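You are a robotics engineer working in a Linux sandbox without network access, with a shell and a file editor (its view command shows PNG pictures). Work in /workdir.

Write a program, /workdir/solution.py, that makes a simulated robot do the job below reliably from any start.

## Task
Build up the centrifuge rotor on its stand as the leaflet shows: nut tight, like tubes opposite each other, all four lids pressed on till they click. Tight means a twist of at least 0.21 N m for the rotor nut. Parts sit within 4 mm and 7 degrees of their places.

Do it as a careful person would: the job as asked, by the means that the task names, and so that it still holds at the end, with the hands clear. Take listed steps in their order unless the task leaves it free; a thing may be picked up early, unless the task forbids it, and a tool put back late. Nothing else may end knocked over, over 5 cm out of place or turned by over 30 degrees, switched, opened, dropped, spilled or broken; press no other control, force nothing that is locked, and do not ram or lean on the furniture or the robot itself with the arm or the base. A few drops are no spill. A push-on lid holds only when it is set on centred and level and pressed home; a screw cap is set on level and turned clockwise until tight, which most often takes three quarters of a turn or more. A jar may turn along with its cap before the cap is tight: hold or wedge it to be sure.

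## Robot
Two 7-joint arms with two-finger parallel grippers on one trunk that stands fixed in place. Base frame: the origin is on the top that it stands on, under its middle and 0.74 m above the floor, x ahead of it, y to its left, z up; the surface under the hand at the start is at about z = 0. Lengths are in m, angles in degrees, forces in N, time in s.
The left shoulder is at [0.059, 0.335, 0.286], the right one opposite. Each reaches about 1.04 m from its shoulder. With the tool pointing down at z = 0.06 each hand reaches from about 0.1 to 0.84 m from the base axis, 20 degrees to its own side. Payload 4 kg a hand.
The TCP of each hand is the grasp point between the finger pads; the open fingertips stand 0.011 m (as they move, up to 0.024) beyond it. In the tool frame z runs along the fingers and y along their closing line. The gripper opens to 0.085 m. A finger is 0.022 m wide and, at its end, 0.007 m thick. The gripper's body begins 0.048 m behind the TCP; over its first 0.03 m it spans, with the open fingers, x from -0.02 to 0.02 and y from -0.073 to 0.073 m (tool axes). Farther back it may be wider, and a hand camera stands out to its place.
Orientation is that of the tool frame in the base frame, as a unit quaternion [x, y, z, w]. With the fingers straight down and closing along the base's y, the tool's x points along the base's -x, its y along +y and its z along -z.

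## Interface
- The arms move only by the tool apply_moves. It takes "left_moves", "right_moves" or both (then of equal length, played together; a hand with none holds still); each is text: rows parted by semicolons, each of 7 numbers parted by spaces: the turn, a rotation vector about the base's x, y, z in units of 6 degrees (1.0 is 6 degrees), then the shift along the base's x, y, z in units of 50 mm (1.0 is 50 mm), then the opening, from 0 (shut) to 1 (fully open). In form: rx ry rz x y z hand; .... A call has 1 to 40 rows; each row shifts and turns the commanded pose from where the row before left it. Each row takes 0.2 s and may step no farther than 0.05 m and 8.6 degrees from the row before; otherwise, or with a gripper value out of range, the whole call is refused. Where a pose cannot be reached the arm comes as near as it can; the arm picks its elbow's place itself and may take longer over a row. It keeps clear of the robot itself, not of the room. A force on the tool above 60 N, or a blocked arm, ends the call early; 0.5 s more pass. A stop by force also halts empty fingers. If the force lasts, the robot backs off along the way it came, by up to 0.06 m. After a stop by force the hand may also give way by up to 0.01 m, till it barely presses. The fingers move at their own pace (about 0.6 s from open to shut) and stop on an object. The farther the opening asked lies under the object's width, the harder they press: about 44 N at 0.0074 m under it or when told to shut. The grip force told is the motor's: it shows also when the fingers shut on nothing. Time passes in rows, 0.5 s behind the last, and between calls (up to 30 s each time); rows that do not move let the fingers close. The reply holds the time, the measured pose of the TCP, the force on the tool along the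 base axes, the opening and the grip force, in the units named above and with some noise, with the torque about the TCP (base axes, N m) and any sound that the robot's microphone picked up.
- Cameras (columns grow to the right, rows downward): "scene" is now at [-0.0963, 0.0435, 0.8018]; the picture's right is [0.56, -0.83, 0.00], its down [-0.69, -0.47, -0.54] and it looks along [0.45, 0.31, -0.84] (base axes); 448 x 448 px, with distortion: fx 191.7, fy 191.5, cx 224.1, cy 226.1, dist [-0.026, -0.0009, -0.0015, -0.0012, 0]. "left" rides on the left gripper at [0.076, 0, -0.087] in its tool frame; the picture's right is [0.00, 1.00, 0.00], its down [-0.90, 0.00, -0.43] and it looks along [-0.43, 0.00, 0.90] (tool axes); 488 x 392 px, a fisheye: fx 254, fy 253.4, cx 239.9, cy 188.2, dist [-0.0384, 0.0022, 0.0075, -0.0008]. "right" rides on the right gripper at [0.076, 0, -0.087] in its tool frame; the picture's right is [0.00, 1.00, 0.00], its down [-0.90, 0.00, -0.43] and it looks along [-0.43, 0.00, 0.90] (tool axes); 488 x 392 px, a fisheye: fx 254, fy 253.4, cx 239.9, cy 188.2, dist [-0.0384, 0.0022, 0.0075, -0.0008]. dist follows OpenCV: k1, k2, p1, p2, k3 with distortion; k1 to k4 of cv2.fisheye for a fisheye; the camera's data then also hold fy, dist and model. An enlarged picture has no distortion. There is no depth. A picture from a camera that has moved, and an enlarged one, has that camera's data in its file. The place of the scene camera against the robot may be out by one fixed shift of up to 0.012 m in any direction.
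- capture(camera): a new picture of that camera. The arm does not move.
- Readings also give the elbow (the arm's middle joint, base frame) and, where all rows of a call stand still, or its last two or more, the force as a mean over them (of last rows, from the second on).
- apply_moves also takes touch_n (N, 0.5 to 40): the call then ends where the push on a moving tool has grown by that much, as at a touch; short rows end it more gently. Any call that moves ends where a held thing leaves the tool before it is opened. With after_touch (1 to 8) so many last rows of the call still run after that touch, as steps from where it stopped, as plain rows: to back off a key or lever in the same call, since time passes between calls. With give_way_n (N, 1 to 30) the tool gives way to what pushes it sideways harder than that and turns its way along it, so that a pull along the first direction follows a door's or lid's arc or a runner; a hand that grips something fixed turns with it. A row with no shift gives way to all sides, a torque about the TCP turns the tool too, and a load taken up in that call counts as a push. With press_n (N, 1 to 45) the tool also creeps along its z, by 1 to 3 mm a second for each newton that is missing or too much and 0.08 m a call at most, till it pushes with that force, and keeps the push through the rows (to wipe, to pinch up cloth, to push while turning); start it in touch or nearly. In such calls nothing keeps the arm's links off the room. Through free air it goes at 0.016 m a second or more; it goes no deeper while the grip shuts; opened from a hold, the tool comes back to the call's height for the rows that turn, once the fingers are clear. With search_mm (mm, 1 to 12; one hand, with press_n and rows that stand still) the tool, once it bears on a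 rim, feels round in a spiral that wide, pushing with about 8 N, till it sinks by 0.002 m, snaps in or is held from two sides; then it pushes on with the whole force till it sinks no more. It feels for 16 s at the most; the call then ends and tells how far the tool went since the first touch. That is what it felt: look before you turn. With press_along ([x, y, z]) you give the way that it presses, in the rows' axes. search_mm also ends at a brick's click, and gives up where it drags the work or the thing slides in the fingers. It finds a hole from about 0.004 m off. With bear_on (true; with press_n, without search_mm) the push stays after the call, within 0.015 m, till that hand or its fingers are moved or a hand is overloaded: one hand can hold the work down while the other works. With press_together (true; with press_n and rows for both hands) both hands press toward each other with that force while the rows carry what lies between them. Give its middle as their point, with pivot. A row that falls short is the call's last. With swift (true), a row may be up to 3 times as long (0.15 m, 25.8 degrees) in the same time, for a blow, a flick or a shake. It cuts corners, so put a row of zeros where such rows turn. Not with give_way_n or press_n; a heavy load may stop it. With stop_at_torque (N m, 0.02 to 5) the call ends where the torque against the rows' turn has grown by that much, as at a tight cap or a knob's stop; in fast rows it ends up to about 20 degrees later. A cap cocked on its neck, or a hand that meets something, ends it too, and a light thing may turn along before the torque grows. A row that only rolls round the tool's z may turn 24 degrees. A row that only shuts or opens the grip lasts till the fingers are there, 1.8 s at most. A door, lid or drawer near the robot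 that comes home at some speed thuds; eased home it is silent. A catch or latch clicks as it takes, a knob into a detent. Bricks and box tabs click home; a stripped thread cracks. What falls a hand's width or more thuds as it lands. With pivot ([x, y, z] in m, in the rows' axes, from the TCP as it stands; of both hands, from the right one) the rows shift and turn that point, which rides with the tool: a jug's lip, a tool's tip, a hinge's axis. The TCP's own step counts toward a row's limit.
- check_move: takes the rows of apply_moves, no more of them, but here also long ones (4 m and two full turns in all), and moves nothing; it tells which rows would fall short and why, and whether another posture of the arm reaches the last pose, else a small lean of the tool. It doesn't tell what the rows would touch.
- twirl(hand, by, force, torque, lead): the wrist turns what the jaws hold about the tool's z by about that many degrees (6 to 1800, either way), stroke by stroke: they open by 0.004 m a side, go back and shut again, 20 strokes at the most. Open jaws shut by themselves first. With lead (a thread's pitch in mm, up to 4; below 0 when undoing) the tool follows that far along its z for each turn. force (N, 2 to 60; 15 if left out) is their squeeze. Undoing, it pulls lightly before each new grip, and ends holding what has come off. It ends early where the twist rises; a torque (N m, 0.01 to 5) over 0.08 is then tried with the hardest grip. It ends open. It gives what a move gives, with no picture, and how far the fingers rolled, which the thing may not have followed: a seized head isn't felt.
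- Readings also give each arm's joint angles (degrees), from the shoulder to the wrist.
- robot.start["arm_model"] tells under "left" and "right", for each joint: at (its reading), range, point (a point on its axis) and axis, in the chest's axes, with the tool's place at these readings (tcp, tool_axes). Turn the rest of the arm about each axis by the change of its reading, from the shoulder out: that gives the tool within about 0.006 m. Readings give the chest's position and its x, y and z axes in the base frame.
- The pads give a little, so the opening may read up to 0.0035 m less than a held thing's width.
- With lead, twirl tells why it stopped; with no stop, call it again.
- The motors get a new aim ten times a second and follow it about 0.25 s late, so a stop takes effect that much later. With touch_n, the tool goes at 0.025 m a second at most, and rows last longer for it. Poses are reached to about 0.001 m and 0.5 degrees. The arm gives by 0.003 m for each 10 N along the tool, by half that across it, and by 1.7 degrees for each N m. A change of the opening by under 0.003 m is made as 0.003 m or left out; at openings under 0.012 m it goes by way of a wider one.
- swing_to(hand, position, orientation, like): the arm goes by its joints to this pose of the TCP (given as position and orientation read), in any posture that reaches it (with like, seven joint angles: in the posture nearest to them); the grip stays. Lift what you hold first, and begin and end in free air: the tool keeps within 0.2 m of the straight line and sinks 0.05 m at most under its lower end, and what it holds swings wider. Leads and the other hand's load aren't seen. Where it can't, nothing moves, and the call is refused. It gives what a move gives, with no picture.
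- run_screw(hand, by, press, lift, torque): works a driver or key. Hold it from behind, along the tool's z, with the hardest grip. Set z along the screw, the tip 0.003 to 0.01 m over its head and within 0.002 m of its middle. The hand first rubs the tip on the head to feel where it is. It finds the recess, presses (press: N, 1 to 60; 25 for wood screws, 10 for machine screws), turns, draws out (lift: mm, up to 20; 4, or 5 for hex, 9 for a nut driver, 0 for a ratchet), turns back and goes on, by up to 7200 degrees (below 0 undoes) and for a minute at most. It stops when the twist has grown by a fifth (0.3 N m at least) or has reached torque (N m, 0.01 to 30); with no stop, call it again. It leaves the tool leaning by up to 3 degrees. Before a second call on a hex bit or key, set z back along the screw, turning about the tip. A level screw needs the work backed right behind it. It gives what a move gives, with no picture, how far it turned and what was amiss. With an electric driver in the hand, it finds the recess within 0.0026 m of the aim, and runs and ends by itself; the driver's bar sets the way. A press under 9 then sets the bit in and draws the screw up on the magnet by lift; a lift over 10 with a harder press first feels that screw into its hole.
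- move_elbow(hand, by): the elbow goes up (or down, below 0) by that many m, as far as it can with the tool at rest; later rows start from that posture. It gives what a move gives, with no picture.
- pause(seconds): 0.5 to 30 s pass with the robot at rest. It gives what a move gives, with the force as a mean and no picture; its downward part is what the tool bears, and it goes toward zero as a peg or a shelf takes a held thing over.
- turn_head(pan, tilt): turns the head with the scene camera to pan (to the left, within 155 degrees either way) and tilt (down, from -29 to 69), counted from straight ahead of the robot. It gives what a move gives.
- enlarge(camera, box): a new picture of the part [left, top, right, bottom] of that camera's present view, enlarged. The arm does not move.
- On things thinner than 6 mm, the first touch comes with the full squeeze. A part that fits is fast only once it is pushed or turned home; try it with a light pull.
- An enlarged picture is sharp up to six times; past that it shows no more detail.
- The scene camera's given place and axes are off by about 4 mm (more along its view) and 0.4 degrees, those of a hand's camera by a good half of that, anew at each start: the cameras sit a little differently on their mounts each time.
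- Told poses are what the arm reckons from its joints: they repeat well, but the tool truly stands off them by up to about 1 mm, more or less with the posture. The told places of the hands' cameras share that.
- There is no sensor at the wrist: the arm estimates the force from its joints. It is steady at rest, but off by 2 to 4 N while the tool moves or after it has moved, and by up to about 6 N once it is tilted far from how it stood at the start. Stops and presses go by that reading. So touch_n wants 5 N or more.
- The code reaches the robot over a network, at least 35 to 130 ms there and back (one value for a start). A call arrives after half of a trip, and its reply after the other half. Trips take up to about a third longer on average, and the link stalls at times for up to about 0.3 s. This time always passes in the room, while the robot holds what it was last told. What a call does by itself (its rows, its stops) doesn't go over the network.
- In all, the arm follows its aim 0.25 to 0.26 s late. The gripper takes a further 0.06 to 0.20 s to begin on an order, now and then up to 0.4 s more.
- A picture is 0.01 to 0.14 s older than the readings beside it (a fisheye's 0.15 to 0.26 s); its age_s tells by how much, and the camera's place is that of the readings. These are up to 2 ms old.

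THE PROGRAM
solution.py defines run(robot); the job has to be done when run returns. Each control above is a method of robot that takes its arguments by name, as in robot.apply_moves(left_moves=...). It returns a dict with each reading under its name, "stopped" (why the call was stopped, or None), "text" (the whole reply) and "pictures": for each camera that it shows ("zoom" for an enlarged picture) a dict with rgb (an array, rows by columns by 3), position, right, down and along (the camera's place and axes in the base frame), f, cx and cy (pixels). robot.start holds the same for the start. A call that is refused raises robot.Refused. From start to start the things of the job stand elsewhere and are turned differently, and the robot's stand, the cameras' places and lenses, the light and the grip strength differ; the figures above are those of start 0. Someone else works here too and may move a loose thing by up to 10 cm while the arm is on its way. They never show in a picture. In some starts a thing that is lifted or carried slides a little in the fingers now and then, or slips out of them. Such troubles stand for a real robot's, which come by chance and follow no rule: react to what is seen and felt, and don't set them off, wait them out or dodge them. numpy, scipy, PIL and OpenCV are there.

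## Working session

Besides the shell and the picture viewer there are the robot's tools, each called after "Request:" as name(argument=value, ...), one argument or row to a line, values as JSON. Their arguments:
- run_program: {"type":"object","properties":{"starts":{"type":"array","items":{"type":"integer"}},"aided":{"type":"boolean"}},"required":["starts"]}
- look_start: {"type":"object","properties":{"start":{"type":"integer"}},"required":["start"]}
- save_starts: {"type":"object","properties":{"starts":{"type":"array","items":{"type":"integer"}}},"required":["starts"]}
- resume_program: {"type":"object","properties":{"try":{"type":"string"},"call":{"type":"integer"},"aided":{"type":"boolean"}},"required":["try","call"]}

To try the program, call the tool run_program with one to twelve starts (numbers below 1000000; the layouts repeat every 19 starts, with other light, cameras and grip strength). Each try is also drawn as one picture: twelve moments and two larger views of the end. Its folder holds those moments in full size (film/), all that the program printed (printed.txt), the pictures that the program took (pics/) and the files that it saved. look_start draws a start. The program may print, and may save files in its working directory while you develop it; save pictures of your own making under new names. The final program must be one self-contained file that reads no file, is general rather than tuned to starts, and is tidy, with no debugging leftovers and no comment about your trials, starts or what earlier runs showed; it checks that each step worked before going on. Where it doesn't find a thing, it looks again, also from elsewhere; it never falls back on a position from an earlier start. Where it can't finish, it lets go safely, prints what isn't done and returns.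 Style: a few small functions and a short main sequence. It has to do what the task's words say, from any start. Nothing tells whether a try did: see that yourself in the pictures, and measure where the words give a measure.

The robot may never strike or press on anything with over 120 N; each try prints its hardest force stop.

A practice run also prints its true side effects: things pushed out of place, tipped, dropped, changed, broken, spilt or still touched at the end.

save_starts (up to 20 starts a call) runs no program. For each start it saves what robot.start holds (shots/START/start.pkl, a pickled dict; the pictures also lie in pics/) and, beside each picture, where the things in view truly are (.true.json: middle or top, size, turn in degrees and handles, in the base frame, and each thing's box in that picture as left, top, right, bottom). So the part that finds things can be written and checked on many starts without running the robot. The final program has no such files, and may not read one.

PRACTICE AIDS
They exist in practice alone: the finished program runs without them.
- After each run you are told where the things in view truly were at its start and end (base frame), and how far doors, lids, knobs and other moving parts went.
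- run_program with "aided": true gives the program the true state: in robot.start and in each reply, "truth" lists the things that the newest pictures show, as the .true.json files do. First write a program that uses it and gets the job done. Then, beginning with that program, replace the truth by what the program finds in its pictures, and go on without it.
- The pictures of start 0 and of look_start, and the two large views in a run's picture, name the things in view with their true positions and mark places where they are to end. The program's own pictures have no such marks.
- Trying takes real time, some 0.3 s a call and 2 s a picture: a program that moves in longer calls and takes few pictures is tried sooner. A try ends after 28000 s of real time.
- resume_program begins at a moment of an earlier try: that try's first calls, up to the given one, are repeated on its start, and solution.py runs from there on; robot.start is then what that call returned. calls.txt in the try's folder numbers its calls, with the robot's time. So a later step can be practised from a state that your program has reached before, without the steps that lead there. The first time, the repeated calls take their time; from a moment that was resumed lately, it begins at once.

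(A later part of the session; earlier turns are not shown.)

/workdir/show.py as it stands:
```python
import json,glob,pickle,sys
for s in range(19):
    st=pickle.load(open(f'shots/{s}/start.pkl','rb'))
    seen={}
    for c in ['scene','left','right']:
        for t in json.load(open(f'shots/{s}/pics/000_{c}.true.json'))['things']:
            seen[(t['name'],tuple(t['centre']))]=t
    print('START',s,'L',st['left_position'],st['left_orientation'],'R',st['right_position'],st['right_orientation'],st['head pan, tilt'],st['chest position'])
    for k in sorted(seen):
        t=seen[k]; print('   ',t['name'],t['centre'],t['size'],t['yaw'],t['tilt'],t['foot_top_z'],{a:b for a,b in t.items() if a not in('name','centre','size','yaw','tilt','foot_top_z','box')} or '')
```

View /workdir/pics/all0.png

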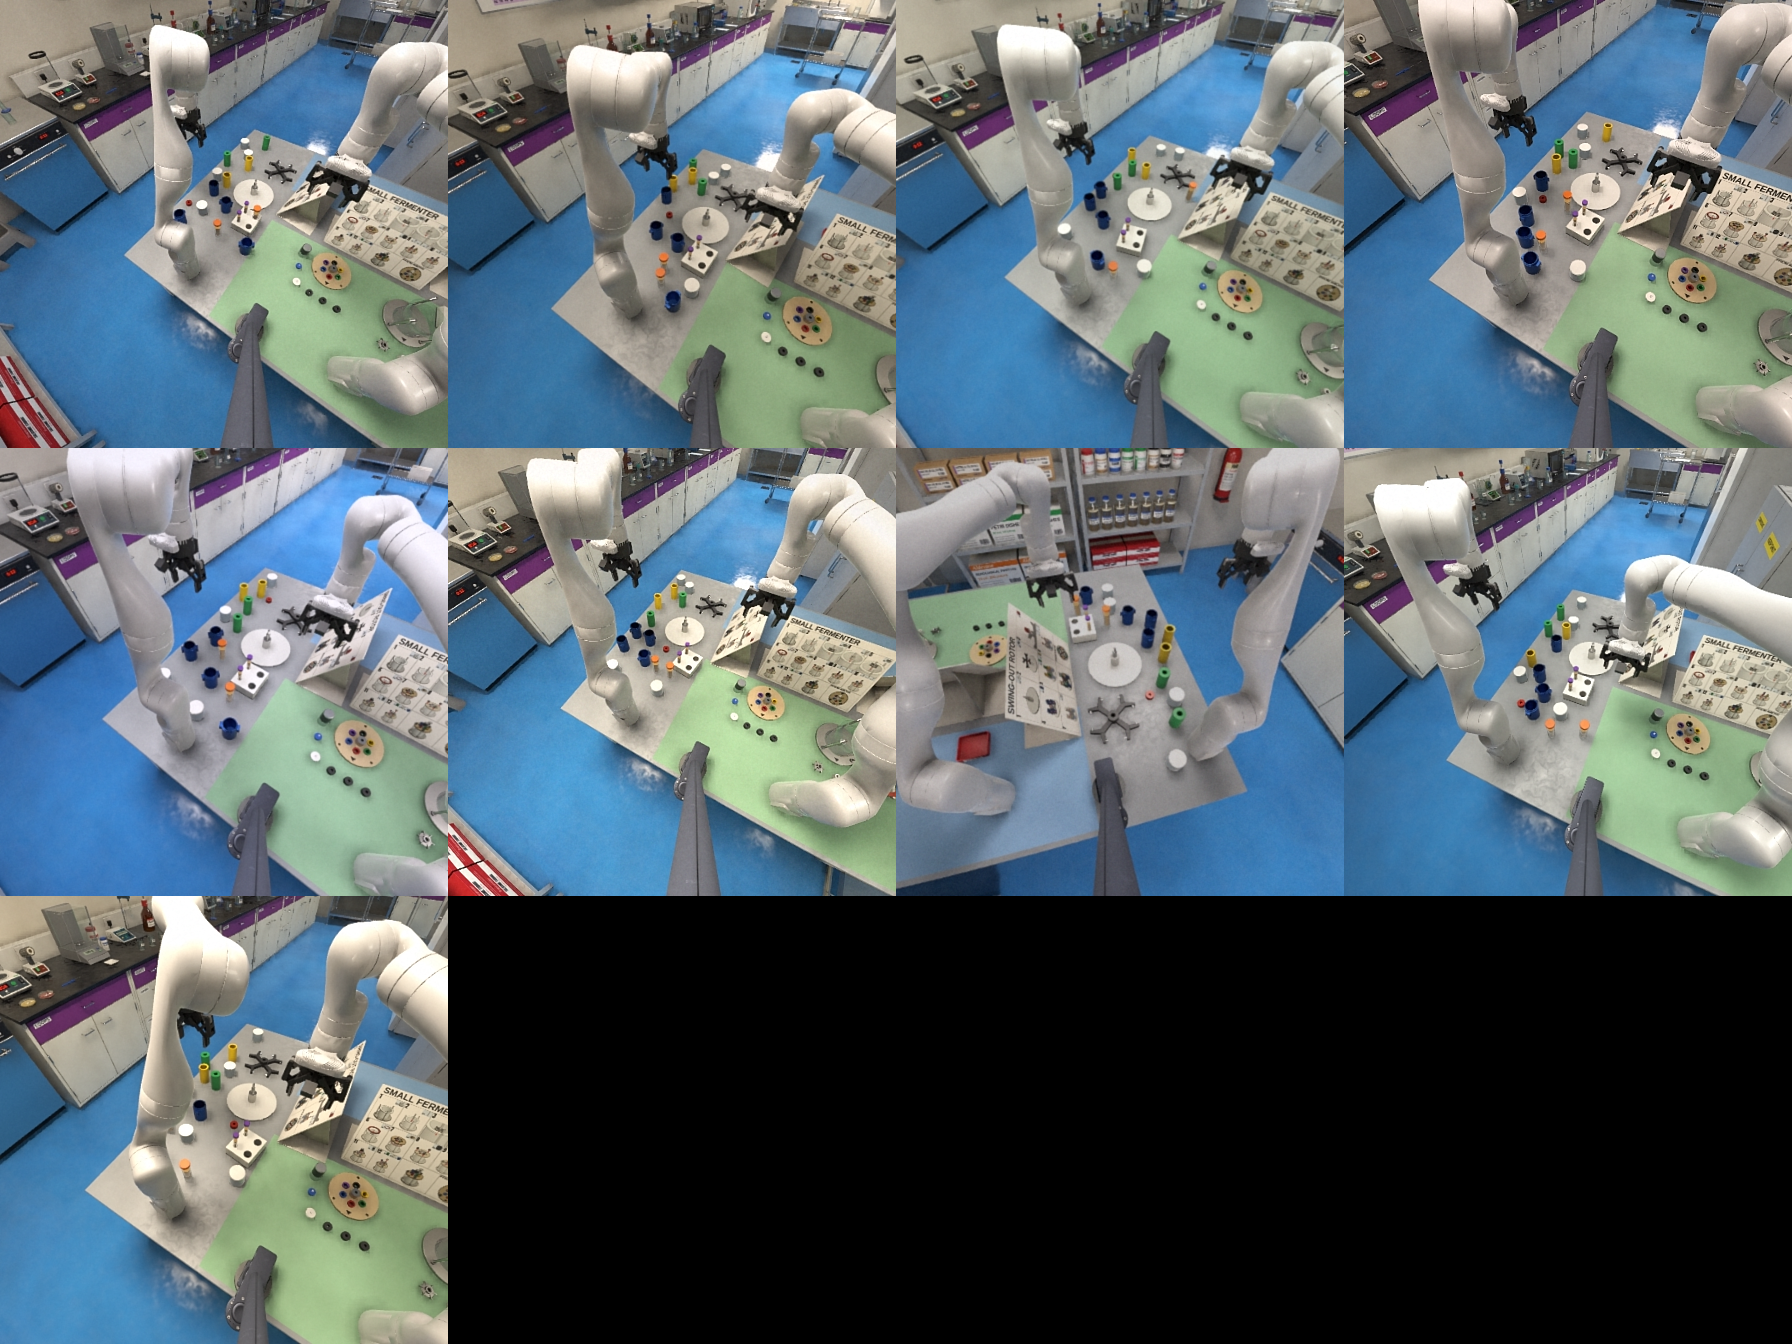

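View /workdir/pics/all1.png

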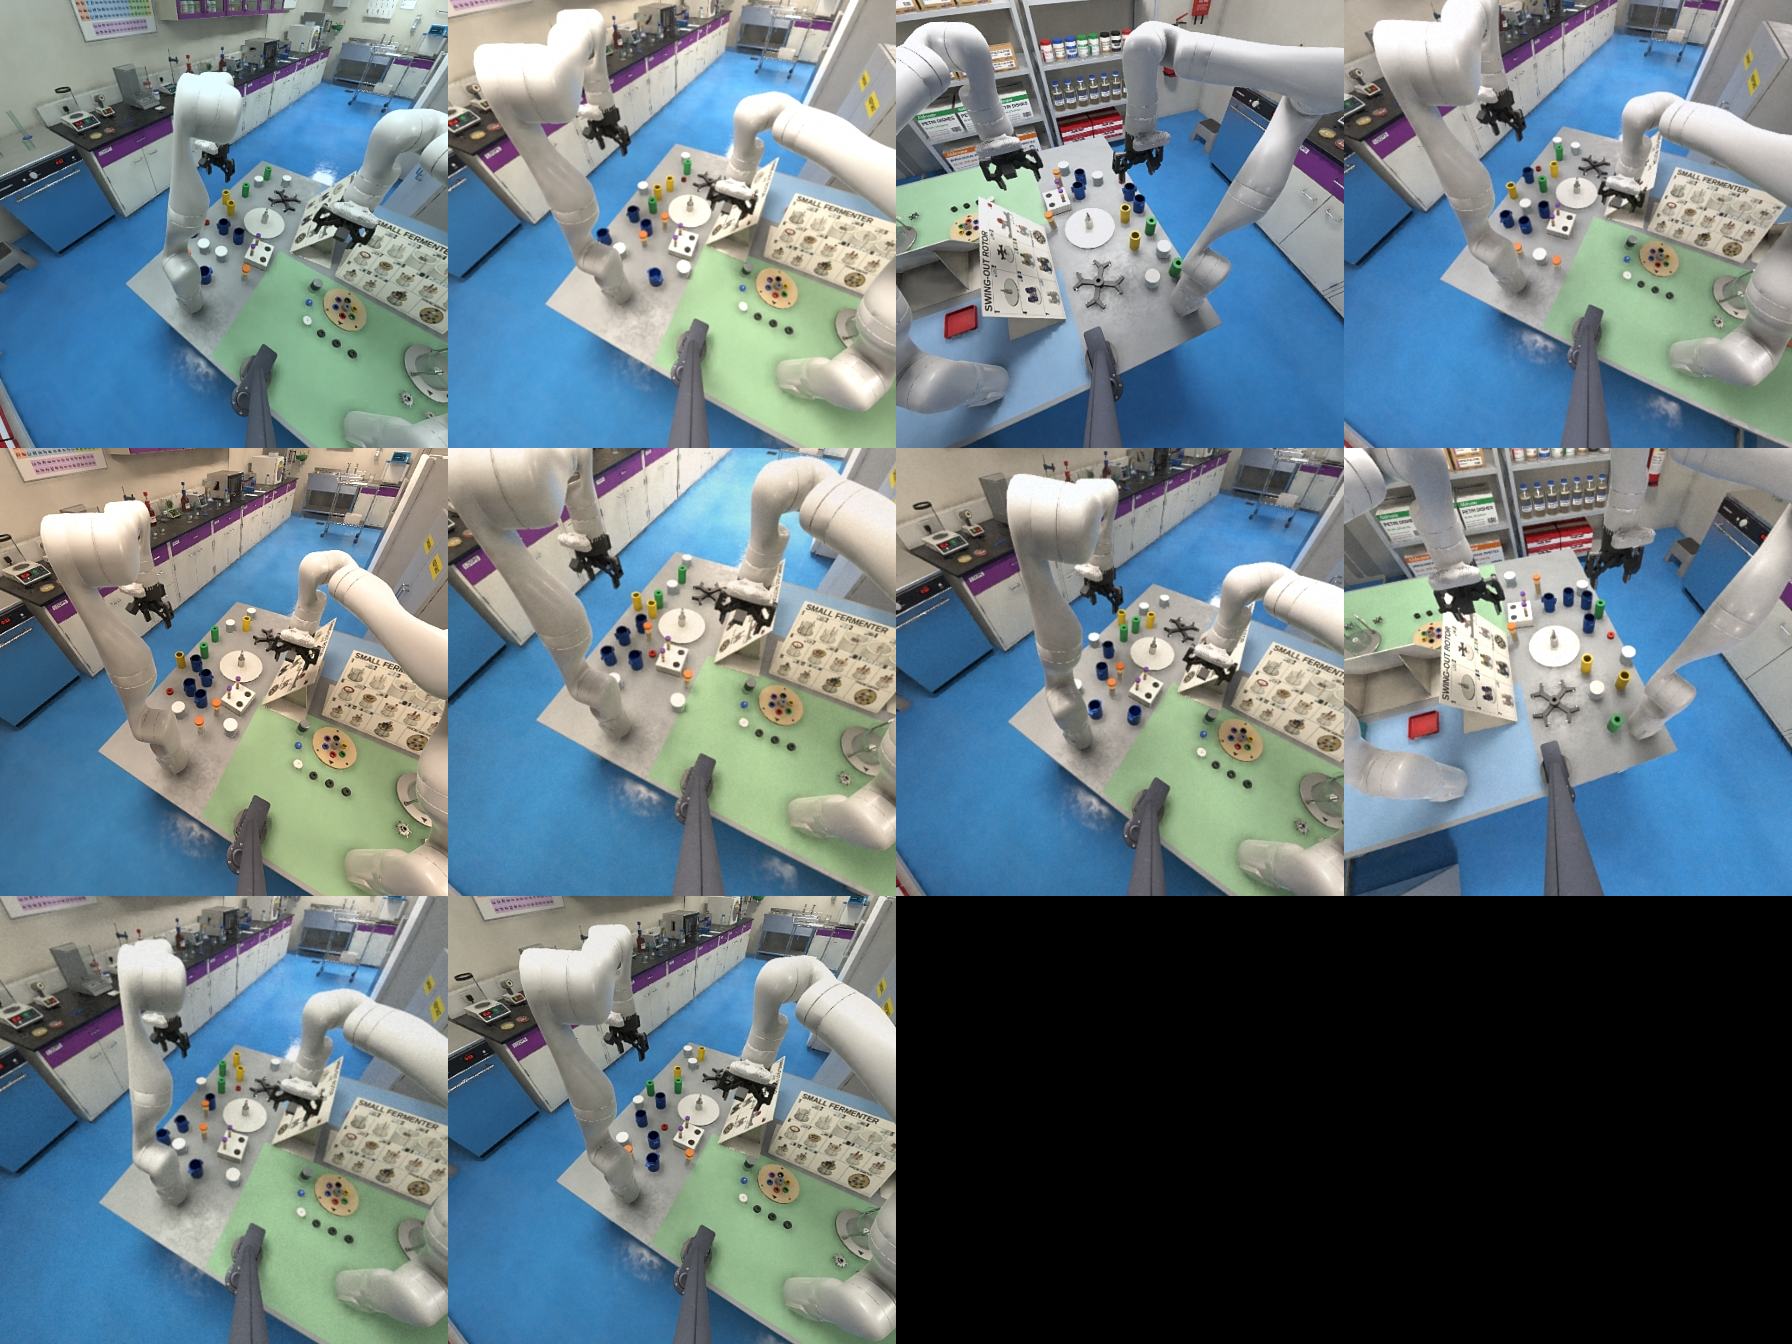

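```bash
cd /workdir; python3 show.py > all.txt; grep -E "START|stand|yoke|lid" all.txt | cut -c1-150; grep -c . all.txt; for s in $(seq 0 18); do :; done; awk '/START/{if(n)print s,n; s=$2;n=0;next}{n++}END{print s,n}' all.txt | tr '\n' ';'
```

```text
START 0 L [0.4584, 0.5866, 0.2956] [0.0, 1.0, 0.0, 0.0] R [0.376, 0.0033, 0.3777] [0.001, 1.0, 0.001, -0.001] [34.3, 57.1] [0.0002, 0.0001, 0.2858]
    bucket lid [0.581, 0.548, 0.03] [0.056, 0.056, 0.06] 4.0 0 [0.0, 0.06] 
    rotor stand [0.587, 0.311, 0.056] [0.22, 0.22, 0.112] -178.0 0 [0.0, 0.112] 
    rotor yoke [0.838, 0.263, 0.017] [0.174, 0.174, 0.034] -175.0 0 [0.0, 0.034] 
START 1 L [0.4168, 0.4301, 0.326] [-0.001, 1.0, 0.0, 0.0] R [0.3741, 0.0385, 0.333] [-0.001, 1.0, 0.0, 0.0] [32.2, 51.6] [0.0002, -0.0002, 0.2858]
    bucket lid [0.16, 0.447, 0.03] [0.056, 0.056, 0.06] 11.0 0 [0.0, 0.06] 
    rotor stand [0.541, 0.267, 0.056] [0.22, 0.22, 0.112] 180.0 0 [0.0, 0.112] 
    rotor yoke [0.782, 0.223, 0.017] [0.174, 0.174, 0.034] -177.0 0 [0.0, 0.034] 
START 2 L [0.4061, 0.5555, 0.3045] [0.0, 1.0, 0.0, 0.001] R [0.4595, 0.0194, 0.3705] [0.001, 1.0, 0.0, 0.001] [32.9, 54.1] [0.0002, 0.0001, 0.2858]
    bucket lid [0.23, 0.541, 0.03] [0.056, 0.056, 0.06] 177.0 0 [0.0, 0.06] 
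    rotor stand [0.6, 0.32, 0.056] [0.22, 0.22, 0.112] 180.0 0 [0.0, 0.112] 
    rotor yoke [0.867, 0.284, 0.017] [0.174, 0.174, 0.034] -179.0 0 [0.0, 0.034] 
START 3 L [0.4249, 0.521, 0.3065] [0.0, 1.0, 0.0, 0.0] R [0.3756, 0.0108, 0.3765] [0.0, 1.0, 0.0, 0.0] [29.6, 55.3] [-0.0001, -0.0001, 0.2859]
    bucket lid [0.399, 0.546, 0.03] [0.056, 0.056, 0.06] 3.0 0 [0.0, 0.06] 
    rotor stand [0.602, 0.292, 0.056] [0.22, 0.22, 0.112] -174.0 0 [0.0, 0.112] 
    rotor yoke [0.84, 0.262, 0.017] [0.174, 0.174, 0.034] 176.0 0 [0.0, 0.034] 
START 4 L [0.3774, 0.5207, 0.3613] [-0.001, 1.0, 0.001, 0.0] R [0.4511, 0.0884, 0.3151] [0.0, 1.0, 0.0, 0.0] [35.4, 55.3] [-0.0, -0.0002, 0.2857]
    bucket lid [0.199, 0.538, 0.03] [0.056, 0.056, 0.06] -72.0 0 [0.0, 0.06] 
    rotor stand [0.59, 0.298, 0.056] [0.22, 0.22, 0.112] -89.0 0 [0.0, 0.112] 
    rotor yoke [0.829, 0.259, 0.017] [0.174, 0.174, 0.034] 99.0 0 [0.0, 0.034] 
START 5 L [0.4258, 0.5139, 0.3624] [0.0, 1.0, 0.0, 0.001] R [0.4597, 0.0044, 0.3653] [0.0, 1.0, 0.0, 0.0] [27.9, 59.5] [0.0001, -0.0001, 0.2859]
    bucket lid [0.218, 0.278, 0.03] [0.056, 0.056, 0.06] -165.0 0 [0.0, 0.06] 
    rotor stand [0.611, 0.328, 0.056] [0.22, 0.22, 0.112] -179.0 0 [0.0, 0.112] 
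    rotor yoke [0.879, 0.274, 0.017] [0.174, 0.174, 0.034] -176.0 0 [0.0, 0.034] 
START 6 L [0.5422, 0.0412, 0.2945] [0.0, 1.0, 0.0, 0.001] R [0.4746, -0.5406, 0.31] [0.0, 1.0, 0.001, -0.001] [-13.6, 57.8] [-0.0001, 0.0001, 0.2859]
    bucket lid [0.872, -0.184, 0.03] [0.056, 0.056, 0.06] 151.0 0 [0.0, 0.06] 
    rotor stand [0.455, -0.124, 0.056] [0.22, 0.22, 0.112] 0.0 0 [0.0, 0.112] 
    rotor yoke [0.226, -0.064, 0.017] [0.174, 0.174, 0.034] 85.0 0 [0.0, 0.034] 
START 7 L [0.4086, 0.5581, 0.3471] [0.0, 1.0, 0.0, 0.0] R [0.3742, 0.0384, 0.2726] [0.001, 1.0, 0.001, 0.001] [23.0, 53.3] [0.0003, 0.0001, 0.2857]
    bucket lid [0.372, 0.452, 0.03] [0.056, 0.056, 0.06] 179.0 0 [0.0, 0.06] 
    rotor stand [0.614, 0.197, 0.056] [0.22, 0.22, 0.112] 170.0 0 [0.0, 0.112] 
    rotor yoke [0.874, 0.178, 0.017] [0.174, 0.174, 0.034] -109.0 0 [0.0, 0.034] 
START 8 L [0.4292, 0.4574, 0.3693] [-0.001, 1.0, 0.0, 0.0] R [0.368, 0.073, 0.3727] [-0.001, 1.0, 0.0, -0.001] [30.8, 52.6] [0.0, 0.0001, 0.2859]
    bucket lid [0.3, 0.438, 0.03] [0.056, 0.056, 0.06] 68.0 0 [0.0, 0.06] 
    rotor stand [0.601, 0.307, 0.056] [0.22, 0.22, 0.112] 174.0 0 [0.0, 0.112] 
    rotor yoke [0.858, 0.37, 0.017] [0.174, 0.174, 0.034] -169.0 0 [0.0, 0.034] 
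START 9 L [0.4407, 0.4809, 0.333] [0.0, 1.0, 0.0, 0.001] R [0.3758, 0.0045, 0.356] [0.0, 1.0, 0.0, 0.0] [36.6, 49.9] [-0.0, -0.0001, 0.2857]
    bucket lid [0.282, 0.454, 0.03] [0.056, 0.056, 0.06] 170.0 0 [0.0, 0.06] 
    rotor stand [0.607, 0.303, 0.056] [0.22, 0.22, 0.112] 178.0 0 [0.0, 0.112] 
    rotor yoke [0.837, 0.289, 0.017] [0.174, 0.174, 0.034] -180.0 0 [0.0, 0.034] 
START 10 L [0.3942, 0.4874, 0.3993] [0.0, 1.0, 0.0, 0.0] R [0.3727, 0.052, 0.3077] [-0.001, 1.0, 0.001, 0.0] [25.5, 54.6] [0.0001, 0.0001, 0.286]
    bucket lid [0.205, 0.42, 0.03] [0.056, 0.056, 0.06] 35.0 0 [0.0, 0.06] 
    rotor stand [0.571, 0.242, 0.056] [0.22, 0.22, 0.112] 94.0 0 [0.0, 0.112] 
    rotor yoke [0.811, 0.217, 0.017] [0.174, 0.174, 0.034] 3.0 0 [0.0, 0.034] 
START 11 L [0.4565, 0.0541, 0.3809] [0.0, 1.0, 0.001, 0.0] R [0.3729, -0.2691, 0.3639] [0.0, 1.0, 0.0, 0.001] [-22.0, 54.4] [-0.0002, 0.0, 0.2857]
    bucket lid [0.76, -0.248, 0.03] [0.056, 0.056, 0.06] 95.0 0 [0.0, 0.06] 
    rotor stand [0.5, -0.12, 0.056] [0.22, 0.22, 0.112] 0.0 0 [0.0, 0.112] 
    rotor yoke [0.239, -0.072, 0.017] [0.174, 0.174, 0.034] 18.0 0 [0.0, 0.034] 
START 12 L [0.4085, 0.4756, 0.4027] [0.0, 1.0, 0.0, 0.0] R [0.3727, 0.0499, 0.2734] [0.001, 1.0, 0.0, -0.001] [23.8, 56.8] [0.0, 0.0001, 0.2858]
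    bucket lid [0.396, 0.469, 0.03] [0.056, 0.056, 0.06] 85.0 0 [0.0, 0.06] 
    rotor stand [0.601, 0.285, 0.056] [0.22, 0.22, 0.112] 7.0 0 [0.0, 0.112] 
    rotor yoke [0.836, 0.268, 0.017] [0.174, 0.174, 0.034] 97.0 0 [0.0, 0.034] 
START 13 L [0.3564, 0.5528, 0.361] [0.001, 1.0, 0.0, 0.0] R [0.4526, 0.0812, 0.2991] [-0.001, 1.0, 0.0, 0.0] [28.8, 49.8] [0.0, 0.0001, 0.2857]
    bucket lid [0.231, 0.434, 0.03] [0.056, 0.056, 0.06] 55.0 0 [0.0, 0.06] 
    rotor stand [0.607, 0.322, 0.056] [0.22, 0.22, 0.112] 176.0 0 [0.0, 0.112] 
    rotor yoke [0.871, 0.265, 0.017] [0.174, 0.174, 0.034] 165.0 0 [0.0, 0.034] 
START 14 L [0.3682, 0.4993, 0.3487] [0.0, 1.0, 0.0, 0.0] R [0.3715, 0.0599, 0.3475] [0.0, 1.0, 0.0, 0.0] [25.9, 58.8] [-0.0, -0.0001, 0.2858]
    bucket lid [0.193, 0.427, 0.03] [0.056, 0.056, 0.06] 143.0 0 [0.0, 0.06] 
    rotor stand [0.6, 0.324, 0.056] [0.22, 0.22, 0.112] 179.0 0 [0.0, 0.112] 
    rotor yoke [0.866, 0.288, 0.017] [0.174, 0.174, 0.034] -71.0 0 [0.0, 0.034] 
START 15 L [0.4056, 0.4508, 0.3414] [-0.001, 1.0, -0.001, 0.0] R [0.3726, 0.0487, 0.2722] [-0.001, 1.0, 0.0, 0.0] [34.2, 53.6] [-0.0001, 0.0001, 0.285
    bucket lid [0.479, 0.591, 0.03] [0.056, 0.056, 0.06] -162.0 0 [0.0, 0.06] 
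    rotor stand [0.59, 0.313, 0.056] [0.22, 0.22, 0.112] 178.0 0 [0.0, 0.112] 
    rotor yoke [0.834, 0.264, 0.017] [0.174, 0.174, 0.034] -176.0 0 [0.0, 0.034] 
START 16 L [0.3667, 0.0826, 0.3839] [0.001, 1.0, -0.001, 0.001] R [0.3714, -0.2712, 0.3958] [-0.001, 1.0, 0.001, 0.001] [-16.7, 60.4] [-0.0001, -0.000
    bucket lid [0.774, -0.348, 0.03] [0.056, 0.056, 0.06] 174.0 0 [0.0, 0.06] 
    rotor stand [0.49, -0.128, 0.056] [0.22, 0.22, 0.112] 0.0 0 [0.0, 0.112] 
    rotor yoke [0.234, -0.059, 0.017] [0.174, 0.174, 0.034] -7.0 0 [0.0, 0.034] 
START 17 L [0.4514, 0.5399, 0.3351] [0.0, 1.0, 0.0, 0.0] R [0.3735, 0.0433, 0.3189] [0.0, 1.0, 0.0, 0.0] [26.7, 52.4] [-0.0, -0.0001, 0.2858]
    bucket lid [0.23, 0.421, 0.03] [0.056, 0.056, 0.06] 18.0 0 [0.0, 0.06] 
    rotor stand [0.547, 0.249, 0.056] [0.22, 0.22, 0.112] -173.0 0 [0.0, 0.112] 
    rotor yoke [0.777, 0.217, 0.017] [0.174, 0.174, 0.034] -179.0 0 [0.0, 0.034] 
START 18 L [0.392, 0.4894, 0.3857] [0.0, 1.0, 0.0, 0.0] R [0.3695, 0.0705, 0.3776] [0.0, 1.0, -0.001, 0.0] [30.2, 52.1] [0.0001, 0.0, 0.2857]
    bucket lid [0.456, 0.558, 0.03] [0.056, 0.056, 0.06] -6.0 0 [0.0, 0.06] 
    rotor stand [0.593, 0.275, 0.056] [0.22, 0.22, 0.112] -177.0 0 [0.0, 0.112] 
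    rotor yoke [0.872, 0.277, 0.017] [0.174, 0.174, 0.034] 159.0 0 [0.0, 0.034] 
323
0 16;1 16;2 16;3 16;4 16;5 16;6 16;7 16;8 16;9 16;10 16;11 16;12 16;13 16;14 16;15 16;16 16;17 16;18 16;
```

```bash
cd /workdir; cat > solution.py <<'E'
import numpy as np, cv2, pickle
from scipy.spatial.transform import Rotation as R
def save(n,p):
    cv2.imwrite(n+'.png',p['rgb'][...,::-1]); pickle.dump(p,open(n+'.pkl','wb'))
def look_from(pos,tgt):
    # camera at pos looking at tgt -> tool pose
    a=np.array(tgt,float)-pos; a/=np.linalg.norm(a)
    r=np.cross(a,[0,0,1]); r/=np.linalg.norm(r); d=np.cross(a,r)
    C=np.c_[r,d,a]
    Ct=np.c_[[0,1,0],[-.903,0,-.43],[-.43,0,.903]]
    T=R.from_matrix(C@np.linalg.inv(Ct))
    return np.array(pos)-T.apply([.076,0,-.087]),T.as_quat()
def run(robot):
    r=robot.enlarge(camera='scene',box=[90,140,230,300]); print(r['text']); save('leaf0',r['pictures']['zoom'])
    p,q=look_from(np.array([.58,.42,.42]),[.58,.10,.12])
    print(p,q)
    r=robot.swing_to(hand='left',position=list(p),orientation=list(q)); print(r['text'])
    r=robot.capture(camera='left'); print(r['text']); save('leaf1',r['pictures']['left'])
    for i,b in enumerate([[110,60,370,300],[110,80,250,190],[230,80,370,190],[110,170,250,280],[230,170,370,280]]):
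        r=robot.enlarge(camera='left',box=b); save(f'leaf2_{i}',r['pictures']['zoom']); print(r['text'],r['pictures']['zoom']['rgb'].shape)
E
```

```text
(no output)
```

Request:
run_program(
  starts=[0],
  aided=true,
)

```text
start 0: the program ran to its end; ended at 15 s after 8 calls; force stops 0; side effects: none; picture: runs/002_start0/film.png
truly, at the start (base frame, m): rotor stand middle [0.587, 0.311, 0.056], turned -178.0 degrees; rotor yoke middle [0.838, 0.263, 0.017], turned -175.0 degrees; rotor bucket middle [0.416, 0.378, 0.04], turned 17.0 degrees; wide tube adapter middle [0.562, 0.469, 0.044], turned -102.0 degrees; wide harvest tube middle [0.429, 0.217, 0.063], turned 180.0 degrees; rotor bucket middle [0.476, 0.496, 0.04], turned 157.0 degrees; narrow tube adapter middle [0.99, 0.448, 0.044], turned 66.0 degrees; narrow harvest tube middle [0.429, 0.273, 0.063], turned 180.0 degrees; rotor bucket middle [0.226, 0.517, 0.04], turned 97.0 degrees; wide tube adapter middle [0.748, 0.439, 0.044], turned -115.0 degrees; wide harvest tube middle [0.266, 0.324, 0.058], turned -169.0 degrees; rotor bucket middle [0.272, 0.175, 0.04], turned -150.0 degrees; narrow tube adapter middle [0.713, 0.568, 0.044], turned -13.0 degrees; narrow harvest tube middle [0.365, 0.273, 0.063], turned 180.0 degrees; rotor nut middle [0.337, 0.562, 0.009], turned -123.0 degrees; bucket lid middle [0.581, 0.548, 0.03], turned 4.0 degrees
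truly, at the end (base frame, m): rotor stand middle [0.587, 0.311, 0.056], turned -178.0 degrees; rotor yoke middle [0.838, 0.263, 0.017], turned -175.0 degrees; rotor bucket middle [0.416, 0.378, 0.04], turned 17.0 degrees; wide tube adapter middle [0.562, 0.469, 0.044], turned -102.0 degrees; wide harvest tube middle [0.429, 0.217, 0.063], turned 180.0 degrees; rotor bucket middle [0.476, 0.496, 0.04], turned 157.0 degrees; narrow tube adapter middle [0.99, 0.448, 0.044], turned 66.0 degrees; narrow harvest tube middle [0.429, 0.273, 0.063], turned 180.0 degrees; rotor bucket middle [0.226, 0.517, 0.04], turned 97.0 degrees; wide tube adapter middle [0.748, 0.439, 0.044], turned -115.0 degrees; wide harvest tube middle [0.266, 0.324, 0.058], turned -169.0 degrees; rotor bucket middle [0.272, 0.175, 0.04], turned -150.0 degrees; narrow tube adapter middle [0.713, 0.568, 0.044], turned -13.0 degrees; narrow harvest tube middle [0.365, 0.273, 0.063], turned 180.0 degrees; rotor nut middle [0.337, 0.562, 0.009], turned -123.0 degrees; bucket lid middle [0.581, 0.548, 0.03], turned 4.0 degrees
2.75 times; it has an f, cx and cy of its own
[0.58       0.36020606 0.32115828] [ 0.57093145 -0.57093145  0.41717775  0.41717775]
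t: 14.1
left_position: [0.5801, 0.3602, 0.3208]
left_orientation: [0.571, -0.571, 0.417, 0.417]
left_wrist_force: [-0.1, 1.3, 0.2]
left_torque: [-0.05, -0.05, 0.0]
left_width: 0.0851
left_grasp_force: 0.1
left_joint angles: [-35.0, 51.7, -6.4, 63.6, -55.2, 106.7, 123.9]
left_elbow: [0.3269, 0.5239, 0.547]
right_position: [0.376, 0.0033, 0.3777]
right_orientation: [0.001, 1.0, 0.001, -0.001]
right_wrist_force: [0.0, -0.2, -0.1]
right_torque: [0.01, 0.01, 0.0]
right_width: 0.0851
right_grasp_force: 0.1
right_joint angles: [47.1, 20.2, 1.4, 68.7, -0.6, 91.2, 134.1]
right_elbow: [0.163, -0.227, 0.6809]
chest position: [0.0002, 0.0001, 0.2858]
chest axes: [[1.0, 0.0, 0.0], [0.0, 1.0, 0.0], [0.0, 0.0, 1.0]]
head pan, tilt: [34.3, 57.1]
taken
1.50 times; it has an f, cx and cy of its own (488, 488, 3)
2.91 times; it has an f, cx and cy of its own (488, 488, 3)
2.91 times; it has an f, cx and cy of its own (488, 488, 3)
2.98 times; it has an f, cx and cy of its own (488, 488, 3)
2.98 times; it has an f, cx and cy of its own (488, 488, 3)
```

```bash
cd /workdir; ls -R runs/002_start0; cat runs/002_start0/calls.txt; cd runs/002_start0; python3 -c "
from PIL import Image
import glob
fs=sorted(glob.glob('**/leaf*.png',recursive=True)); print(fs)
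W=Image.new('RGB',(488*4,488*2))
for i,f in enumerate(fs): W.paste(Image.open(f),(488*(i%4),488*(i//4)))
W.save('/workdir/pics/v.png')"
```

```text
runs/002_start0:
calls.txt
film
film.png
leaf0.pkl
leaf0.png
leaf1.pkl
leaf1.png
leaf2_0.pkl
leaf2_0.png
leaf2_1.pkl
leaf2_1.png
leaf2_2.pkl
leaf2_2.png
leaf2_3.pkl
leaf2_3.png
leaf2_4.pkl
leaf2_4.png
pics
printed.txt
solution.py

runs/002_start0/film:
00_0s.png
01_0s.png
02_0s.png
03_14s.png
04_14s.png
05_14s.png
06_14s.png
07_14s.png
08_14s.png
09_15s.png
10_15s.png
11_15s.png

runs/002_start0/pics:
000_left.json
000_left.png
000_right.json
000_right.png
000_scene.json
000_scene.png
001_zoom.json
001_zoom.png
004_left.json
004_left.png
005_zoom.json
005_zoom.png
006_zoom.json
006_zoom.png
007_zoom.json
007_zoom.png
008_zoom.json
008_zoom.png
009_zoom.json
009_zoom.png
1 0.1 s enlarge
2 14.1 s swing_to
3 14.2 s capture
4 14.3 s enlarge
5 14.4 s enlarge
6 14.5 s enlarge
7 14.6 s enlarge
8 14.6 s enlarge
['leaf0.png', 'leaf1.png', 'leaf2_0.png', 'leaf2_1.png', 'leaf2_2.png', 'leaf2_3.png', 'leaf2_4.png']
```

View /workdir/pics/v.png

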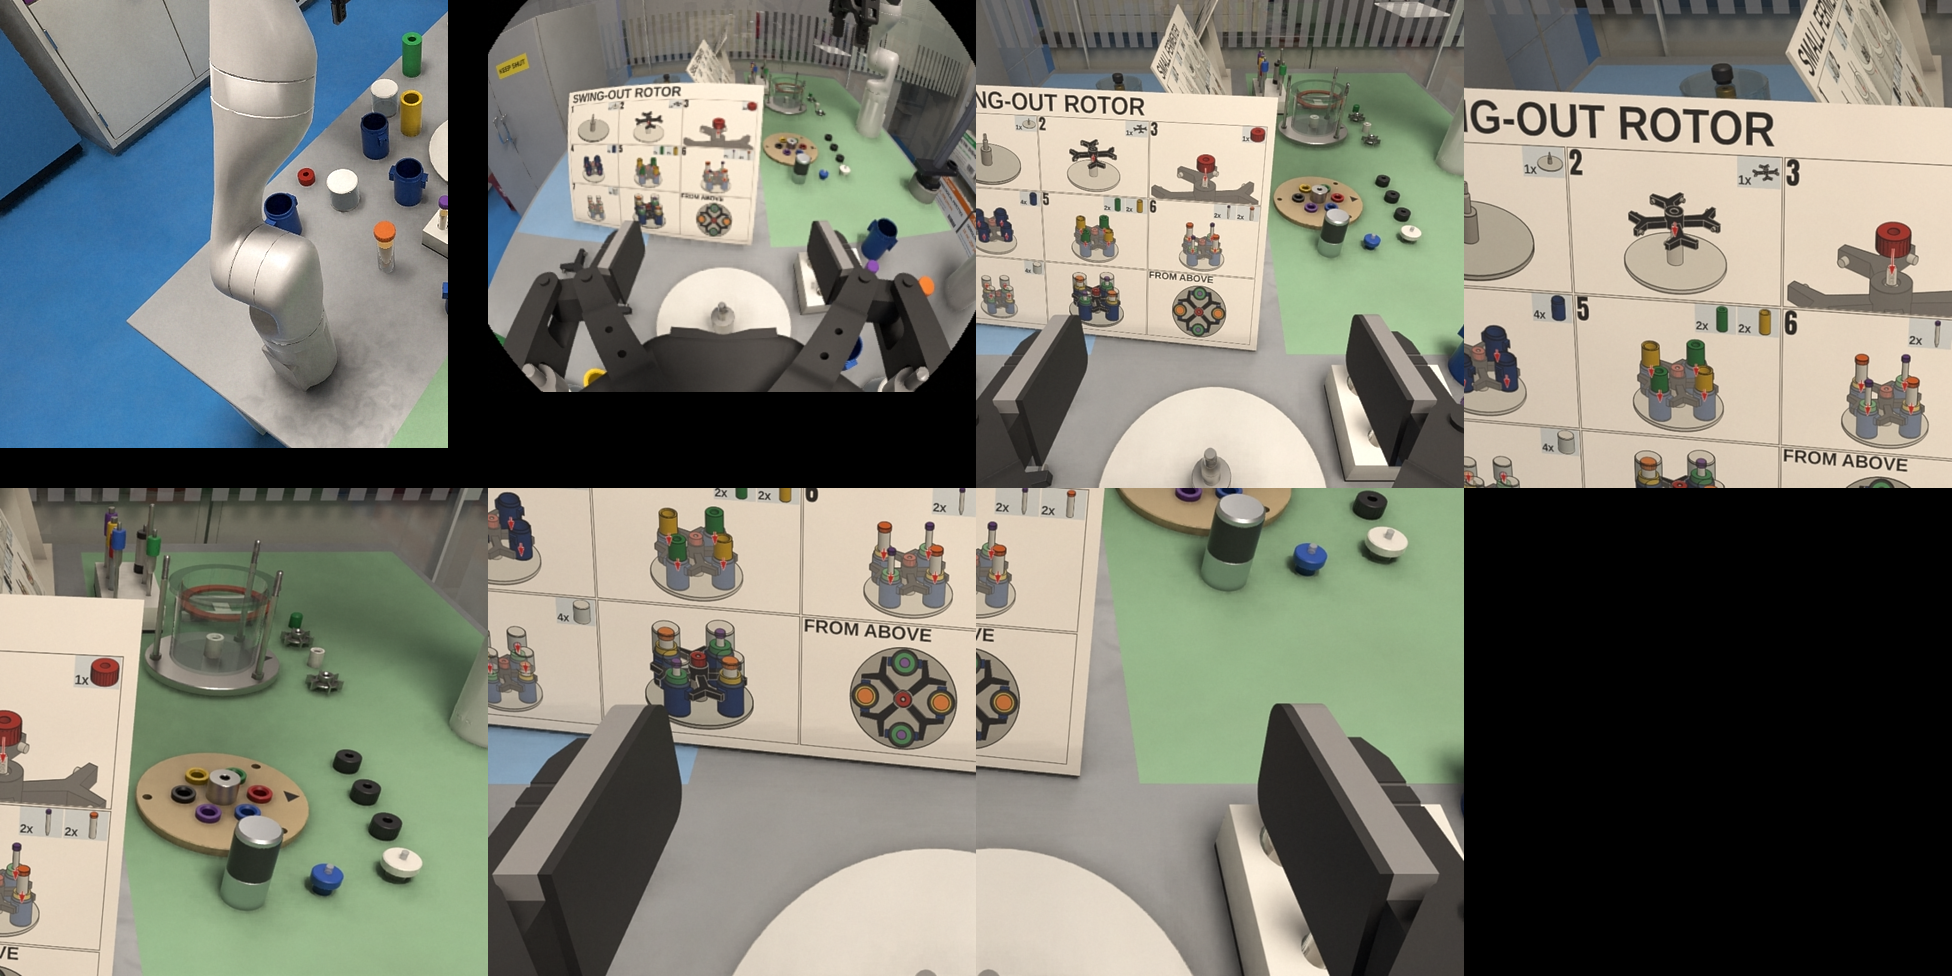

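View /workdir/runs/002_start0/film.png

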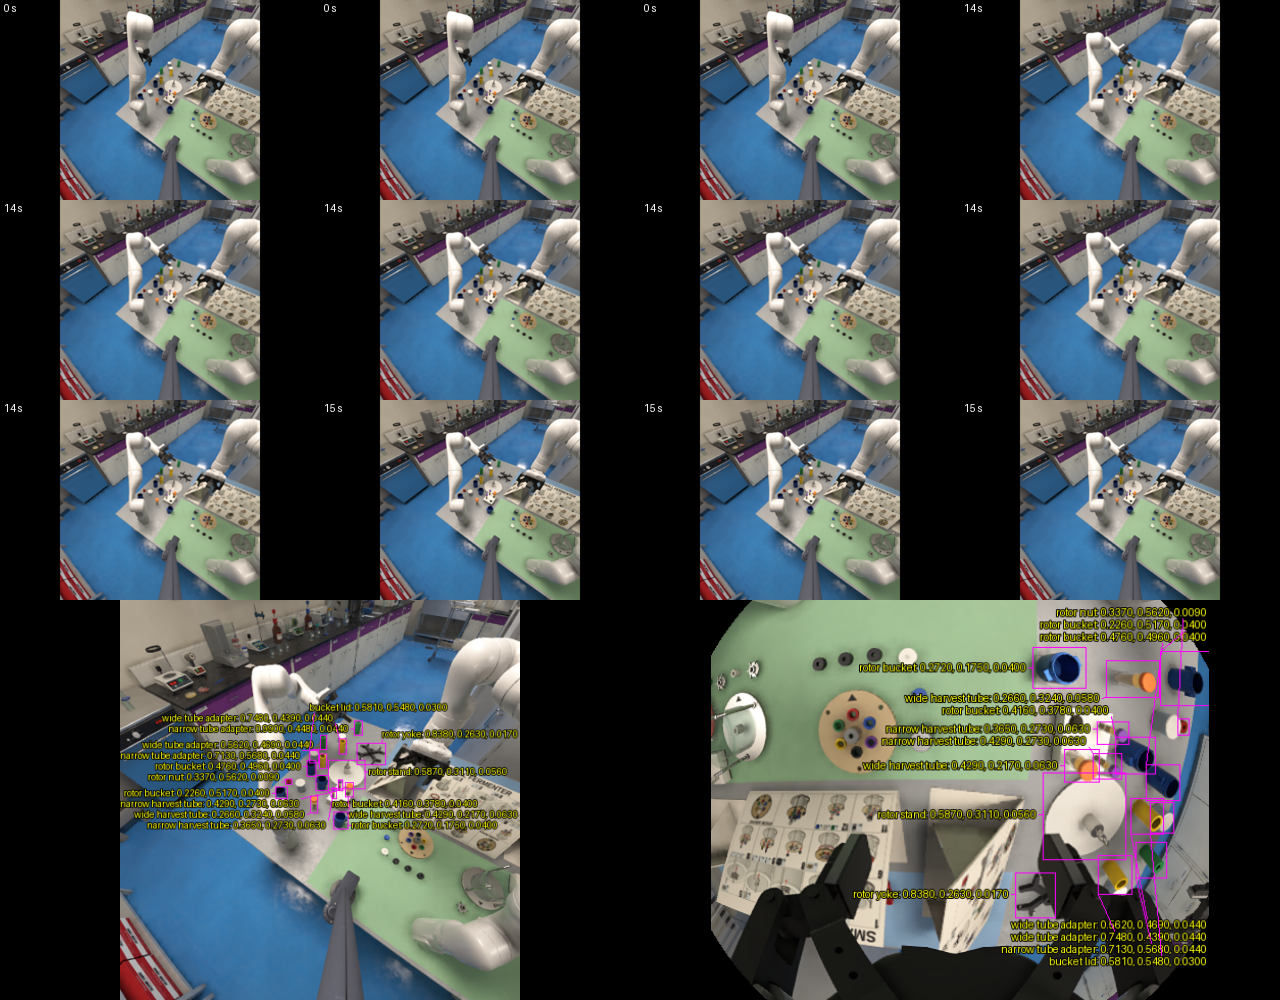

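```bash
cd /workdir; cat > explib.py <<'E'
import numpy as np, cv2, pickle
from scipy.spatial.transform import Rotation as R
def save(n,p):
    cv2.imwrite(n+'.png',p['rgb'][...,::-1]); pickle.dump(p,open(n+'.pkl','wb'))
def look_from(pos,tgt,up=(0,0,1)):
    pos=np.array(pos,float)
    a=np.array(tgt,float)-pos; a/=np.linalg.norm(a)
    r=np.cross(a,up); r/=np.linalg.norm(r); d=np.cross(a,r)
    C=np.c_[r,d,a]
    Ct=np.c_[[0,1,0],[-.903,0,-.43],[-.43,0,.903]]
    T=R.from_matrix(C@np.linalg.inv(Ct))
    return np.array(pos)-T.apply([.076,0,-.087]),T.as_quat()
def project(p,X):
    X=np.atleast_2d(X)-p['position']
    c=np.c_[X@p['right'],X@p['down'],X@p['along']]
    x=c[:,:2]/c[:,2:]
    if p.get('model')=='fisheye':
        r=np.linalg.norm(c[:,:2],axis=1); th=np.arctan2(r,c[:,2]); k=p['dist']
        td=th*(1+k[0]*th**2+k[1]*th**4+k[2]*th**6+k[3]*th**8)
        x=c[:,:2]*(td/np.maximum(r,1e-9))[:,None]
    elif p.get('model')=='radial':
        k1,k2,p1,p2,k3=p['dist']; r2=(x**2).sum(1); g=1+k1*r2+k2*r2**2+k3*r2**3
        x=np.c_[x[:,0]*g+2*p1*x[:,0]*x[:,1]+p2*(r2+2*x[:,0]**2),x[:,1]*g+p1*(r2+2*x[:,1]**2)+2*p2*x[:,0]*x[:,1]]
    return x*[p['f'],p.get('fy',p['f'])]+[p['cx'],p['cy']]
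def zoom(robot,cam,pic,X,half,name):
    u=project(pic,X)[0]
    r=robot.enlarge(camera=cam,box=[int(u[0]-half),int(u[1]-half),int(u[0]+half),int(u[1]+half)])
    save(name,r['pictures']['zoom']); return r
E
cat explib.py > solution.py; cat >> solution.py <<'E'
def view(robot,name,pos,tgt,half,up=(0,0,1)):
    p,q=look_from(pos,tgt,up)
    try: r=robot.swing_to(hand='left',position=list(p),orientation=list(q))
    except robot.Refused as e:
        print(name,e); return
    pic=robot.capture(camera='left')['pictures']['left']; save(name+'_w',pic)
    if half: zoom(robot,'left',pic,tgt,half,name)
    return pic
def run(robot):
    pic=view(robot,'a_leaf',[.66,.42,.42],[.66,.10,.12],0)
    for i in range(3):
        for j in range(3):
            x=240+(j-1)*62; y=135+i*42
            r=robot.enlarge(camera='left',box=[x-40,y-40,x+40,y+40]); save(f'panel{i}{j}',r['pictures']['zoom'])
    view(robot,'b_stand',[.587,.5,.32],[.587,.311,.085],42)
    view(robot,'b_standtop',[.587,.311,.36],[.587,.311,.085],42,up=(-1,0,0))
    view(robot,'c_yoketop',[.838,.263,.30],[.838,.263,.017],90,up=(-1,0,0))
    view(robot,'c_yoketop2',[.838,.263,.30],[.838,.263,.017],42,up=(-1,0,0))
    view(robot,'c_yoke',[.838,.45,.28],[.838,.263,.017],80)
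    view(robot,'d_buckettop',[.272,.175,.33],[.272,.175,.04],45,up=(-1,0,0))
    view(robot,'d_bucket',[.41,.30,.32],[.272,.175,.04],45)
    view(robot,'e_nut',[.42,.562,.28],[.337,.562,.009],42)
    view(robot,'f_lid',[.72,.548,.30],[.581,.548,.03],45)
    view(robot,'g_ad',[.62,.47,.33],[.562,.469,.044],45)
    view(robot,'g_ad2',[.76,.57,.33],[.713,.568,.044],45)
    view(robot,'h_rack',[.4,.45,.35],[.4,.25,.06],70)
    view(robot,'h_tube',[.45,.40,.33],[.266,.324,.058],50)
E
```

```text
(no output)
```

Request:
run_program(
  starts=[0],
  aided=true,
)

```text
start 0: the program ran to its end; ended at 53 s after 34 calls; force stops 0; side effects: none; picture: runs/003_start0/film.png
truly, at the start (base frame, m): rotor stand middle [0.587, 0.311, 0.056], turned -178.0 degrees; rotor yoke middle [0.838, 0.263, 0.017], turned -175.0 degrees; rotor bucket middle [0.416, 0.378, 0.04], turned 17.0 degrees; wide tube adapter middle [0.562, 0.469, 0.044], turned -102.0 degrees; wide harvest tube middle [0.429, 0.217, 0.063], turned 180.0 degrees; rotor bucket middle [0.476, 0.496, 0.04], turned 157.0 degrees; narrow tube adapter middle [0.99, 0.448, 0.044], turned 66.0 degrees; narrow harvest tube middle [0.429, 0.273, 0.063], turned 180.0 degrees; rotor bucket middle [0.226, 0.517, 0.04], turned 97.0 degrees; wide tube adapter middle [0.748, 0.439, 0.044], turned -115.0 degrees; wide harvest tube middle [0.266, 0.324, 0.058], turned -169.0 degrees; rotor bucket middle [0.272, 0.175, 0.04], turned -150.0 degrees; narrow tube adapter middle [0.713, 0.568, 0.044], turned -13.0 degrees; narrow harvest tube middle [0.365, 0.273, 0.063], turned 180.0 degrees; rotor nut middle [0.337, 0.562, 0.009], turned -123.0 degrees; bucket lid middle [0.581, 0.548, 0.03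], turned 4.0 degrees
truly, at the end (base frame, m): rotor stand middle [0.587, 0.311, 0.056], turned -178.0 degrees; rotor yoke middle [0.838, 0.263, 0.017], turned -175.0 degrees; rotor bucket middle [0.416, 0.378, 0.04], turned 17.0 degrees; wide tube adapter middle [0.562, 0.469, 0.044], turned -102.0 degrees; wide harvest tube middle [0.429, 0.217, 0.063], turned 180.0 degrees; rotor bucket middle [0.476, 0.496, 0.04], turned 157.0 degrees; narrow tube adapter middle [0.99, 0.448, 0.044], turned 66.0 degrees; narrow harvest tube middle [0.429, 0.273, 0.063], turned 180.0 degrees; rotor bucket middle [0.226, 0.517, 0.04], turned 97.0 degrees; wide tube adapter middle [0.748, 0.439, 0.044], turned -115.0 degrees; wide harvest tube middle [0.266, 0.324, 0.058], turned -169.0 degrees; rotor bucket middle [0.272, 0.175, 0.04], turned -150.0 degrees; narrow tube adapter middle [0.713, 0.568, 0.044], turned -13.0 degrees; narrow harvest tube middle [0.365, 0.273, 0.063], turned 180.0 degrees; rotor nut middle [0.337, 0.562, 0.009], turned -123.0 degrees; bucket lid middle [0.581, 0.548, 0.03], turned 4.0 degrees
b_standtop it found no way there; nothing moved
c_yoketop it found no way there; nothing moved
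c_yoketop2 it found no way there; nothing moved
c_yoke it found no way there; nothing moved
f_lid it found no way there; nothing moved
g_ad it found no way there; nothing moved
g_ad2 it found no way there; nothing moved
h_tube it found no way there; nothing moved
```

```bash
cd /workdir; cat > mont.py <<'E'
import sys,glob
from PIL import Image, ImageDraw
def mont(fs,cols=4,sz=488,out='/workdir/pics/v.png'):
    rows=(len(fs)+cols-1)//cols
    W=Image.new('RGB',(sz*cols,sz*rows))
    for i,f in enumerate(fs):
        im=Image.open(f).convert('RGB'); s=sz/max(im.size); im=im.resize((int(im.size[0]*s),int(im.size[1]*s)),Image.LANCZOS)
        ImageDraw.Draw(im).text((3,3),f.split('/')[-1],fill=(255,0,0))
        W.paste(im,(sz*(i%cols),sz*(i//cols)))
    W.save(out)
if __name__=='__main__':
    mont(sys.argv[3:],int(sys.argv[1]),int(sys.argv[2]))
E
python3 mont.py 3 488 runs/003_start0/panel*.png; cp pics/v.png pics/v2.png; python3 mont.py 4 488 runs/003_start0/{b_stand,d_buckettop,d_bucket,e_nut,h_rack,h_rack_w,e_nut_w,d_bucket_w}.png
```

```text
(no output)
```

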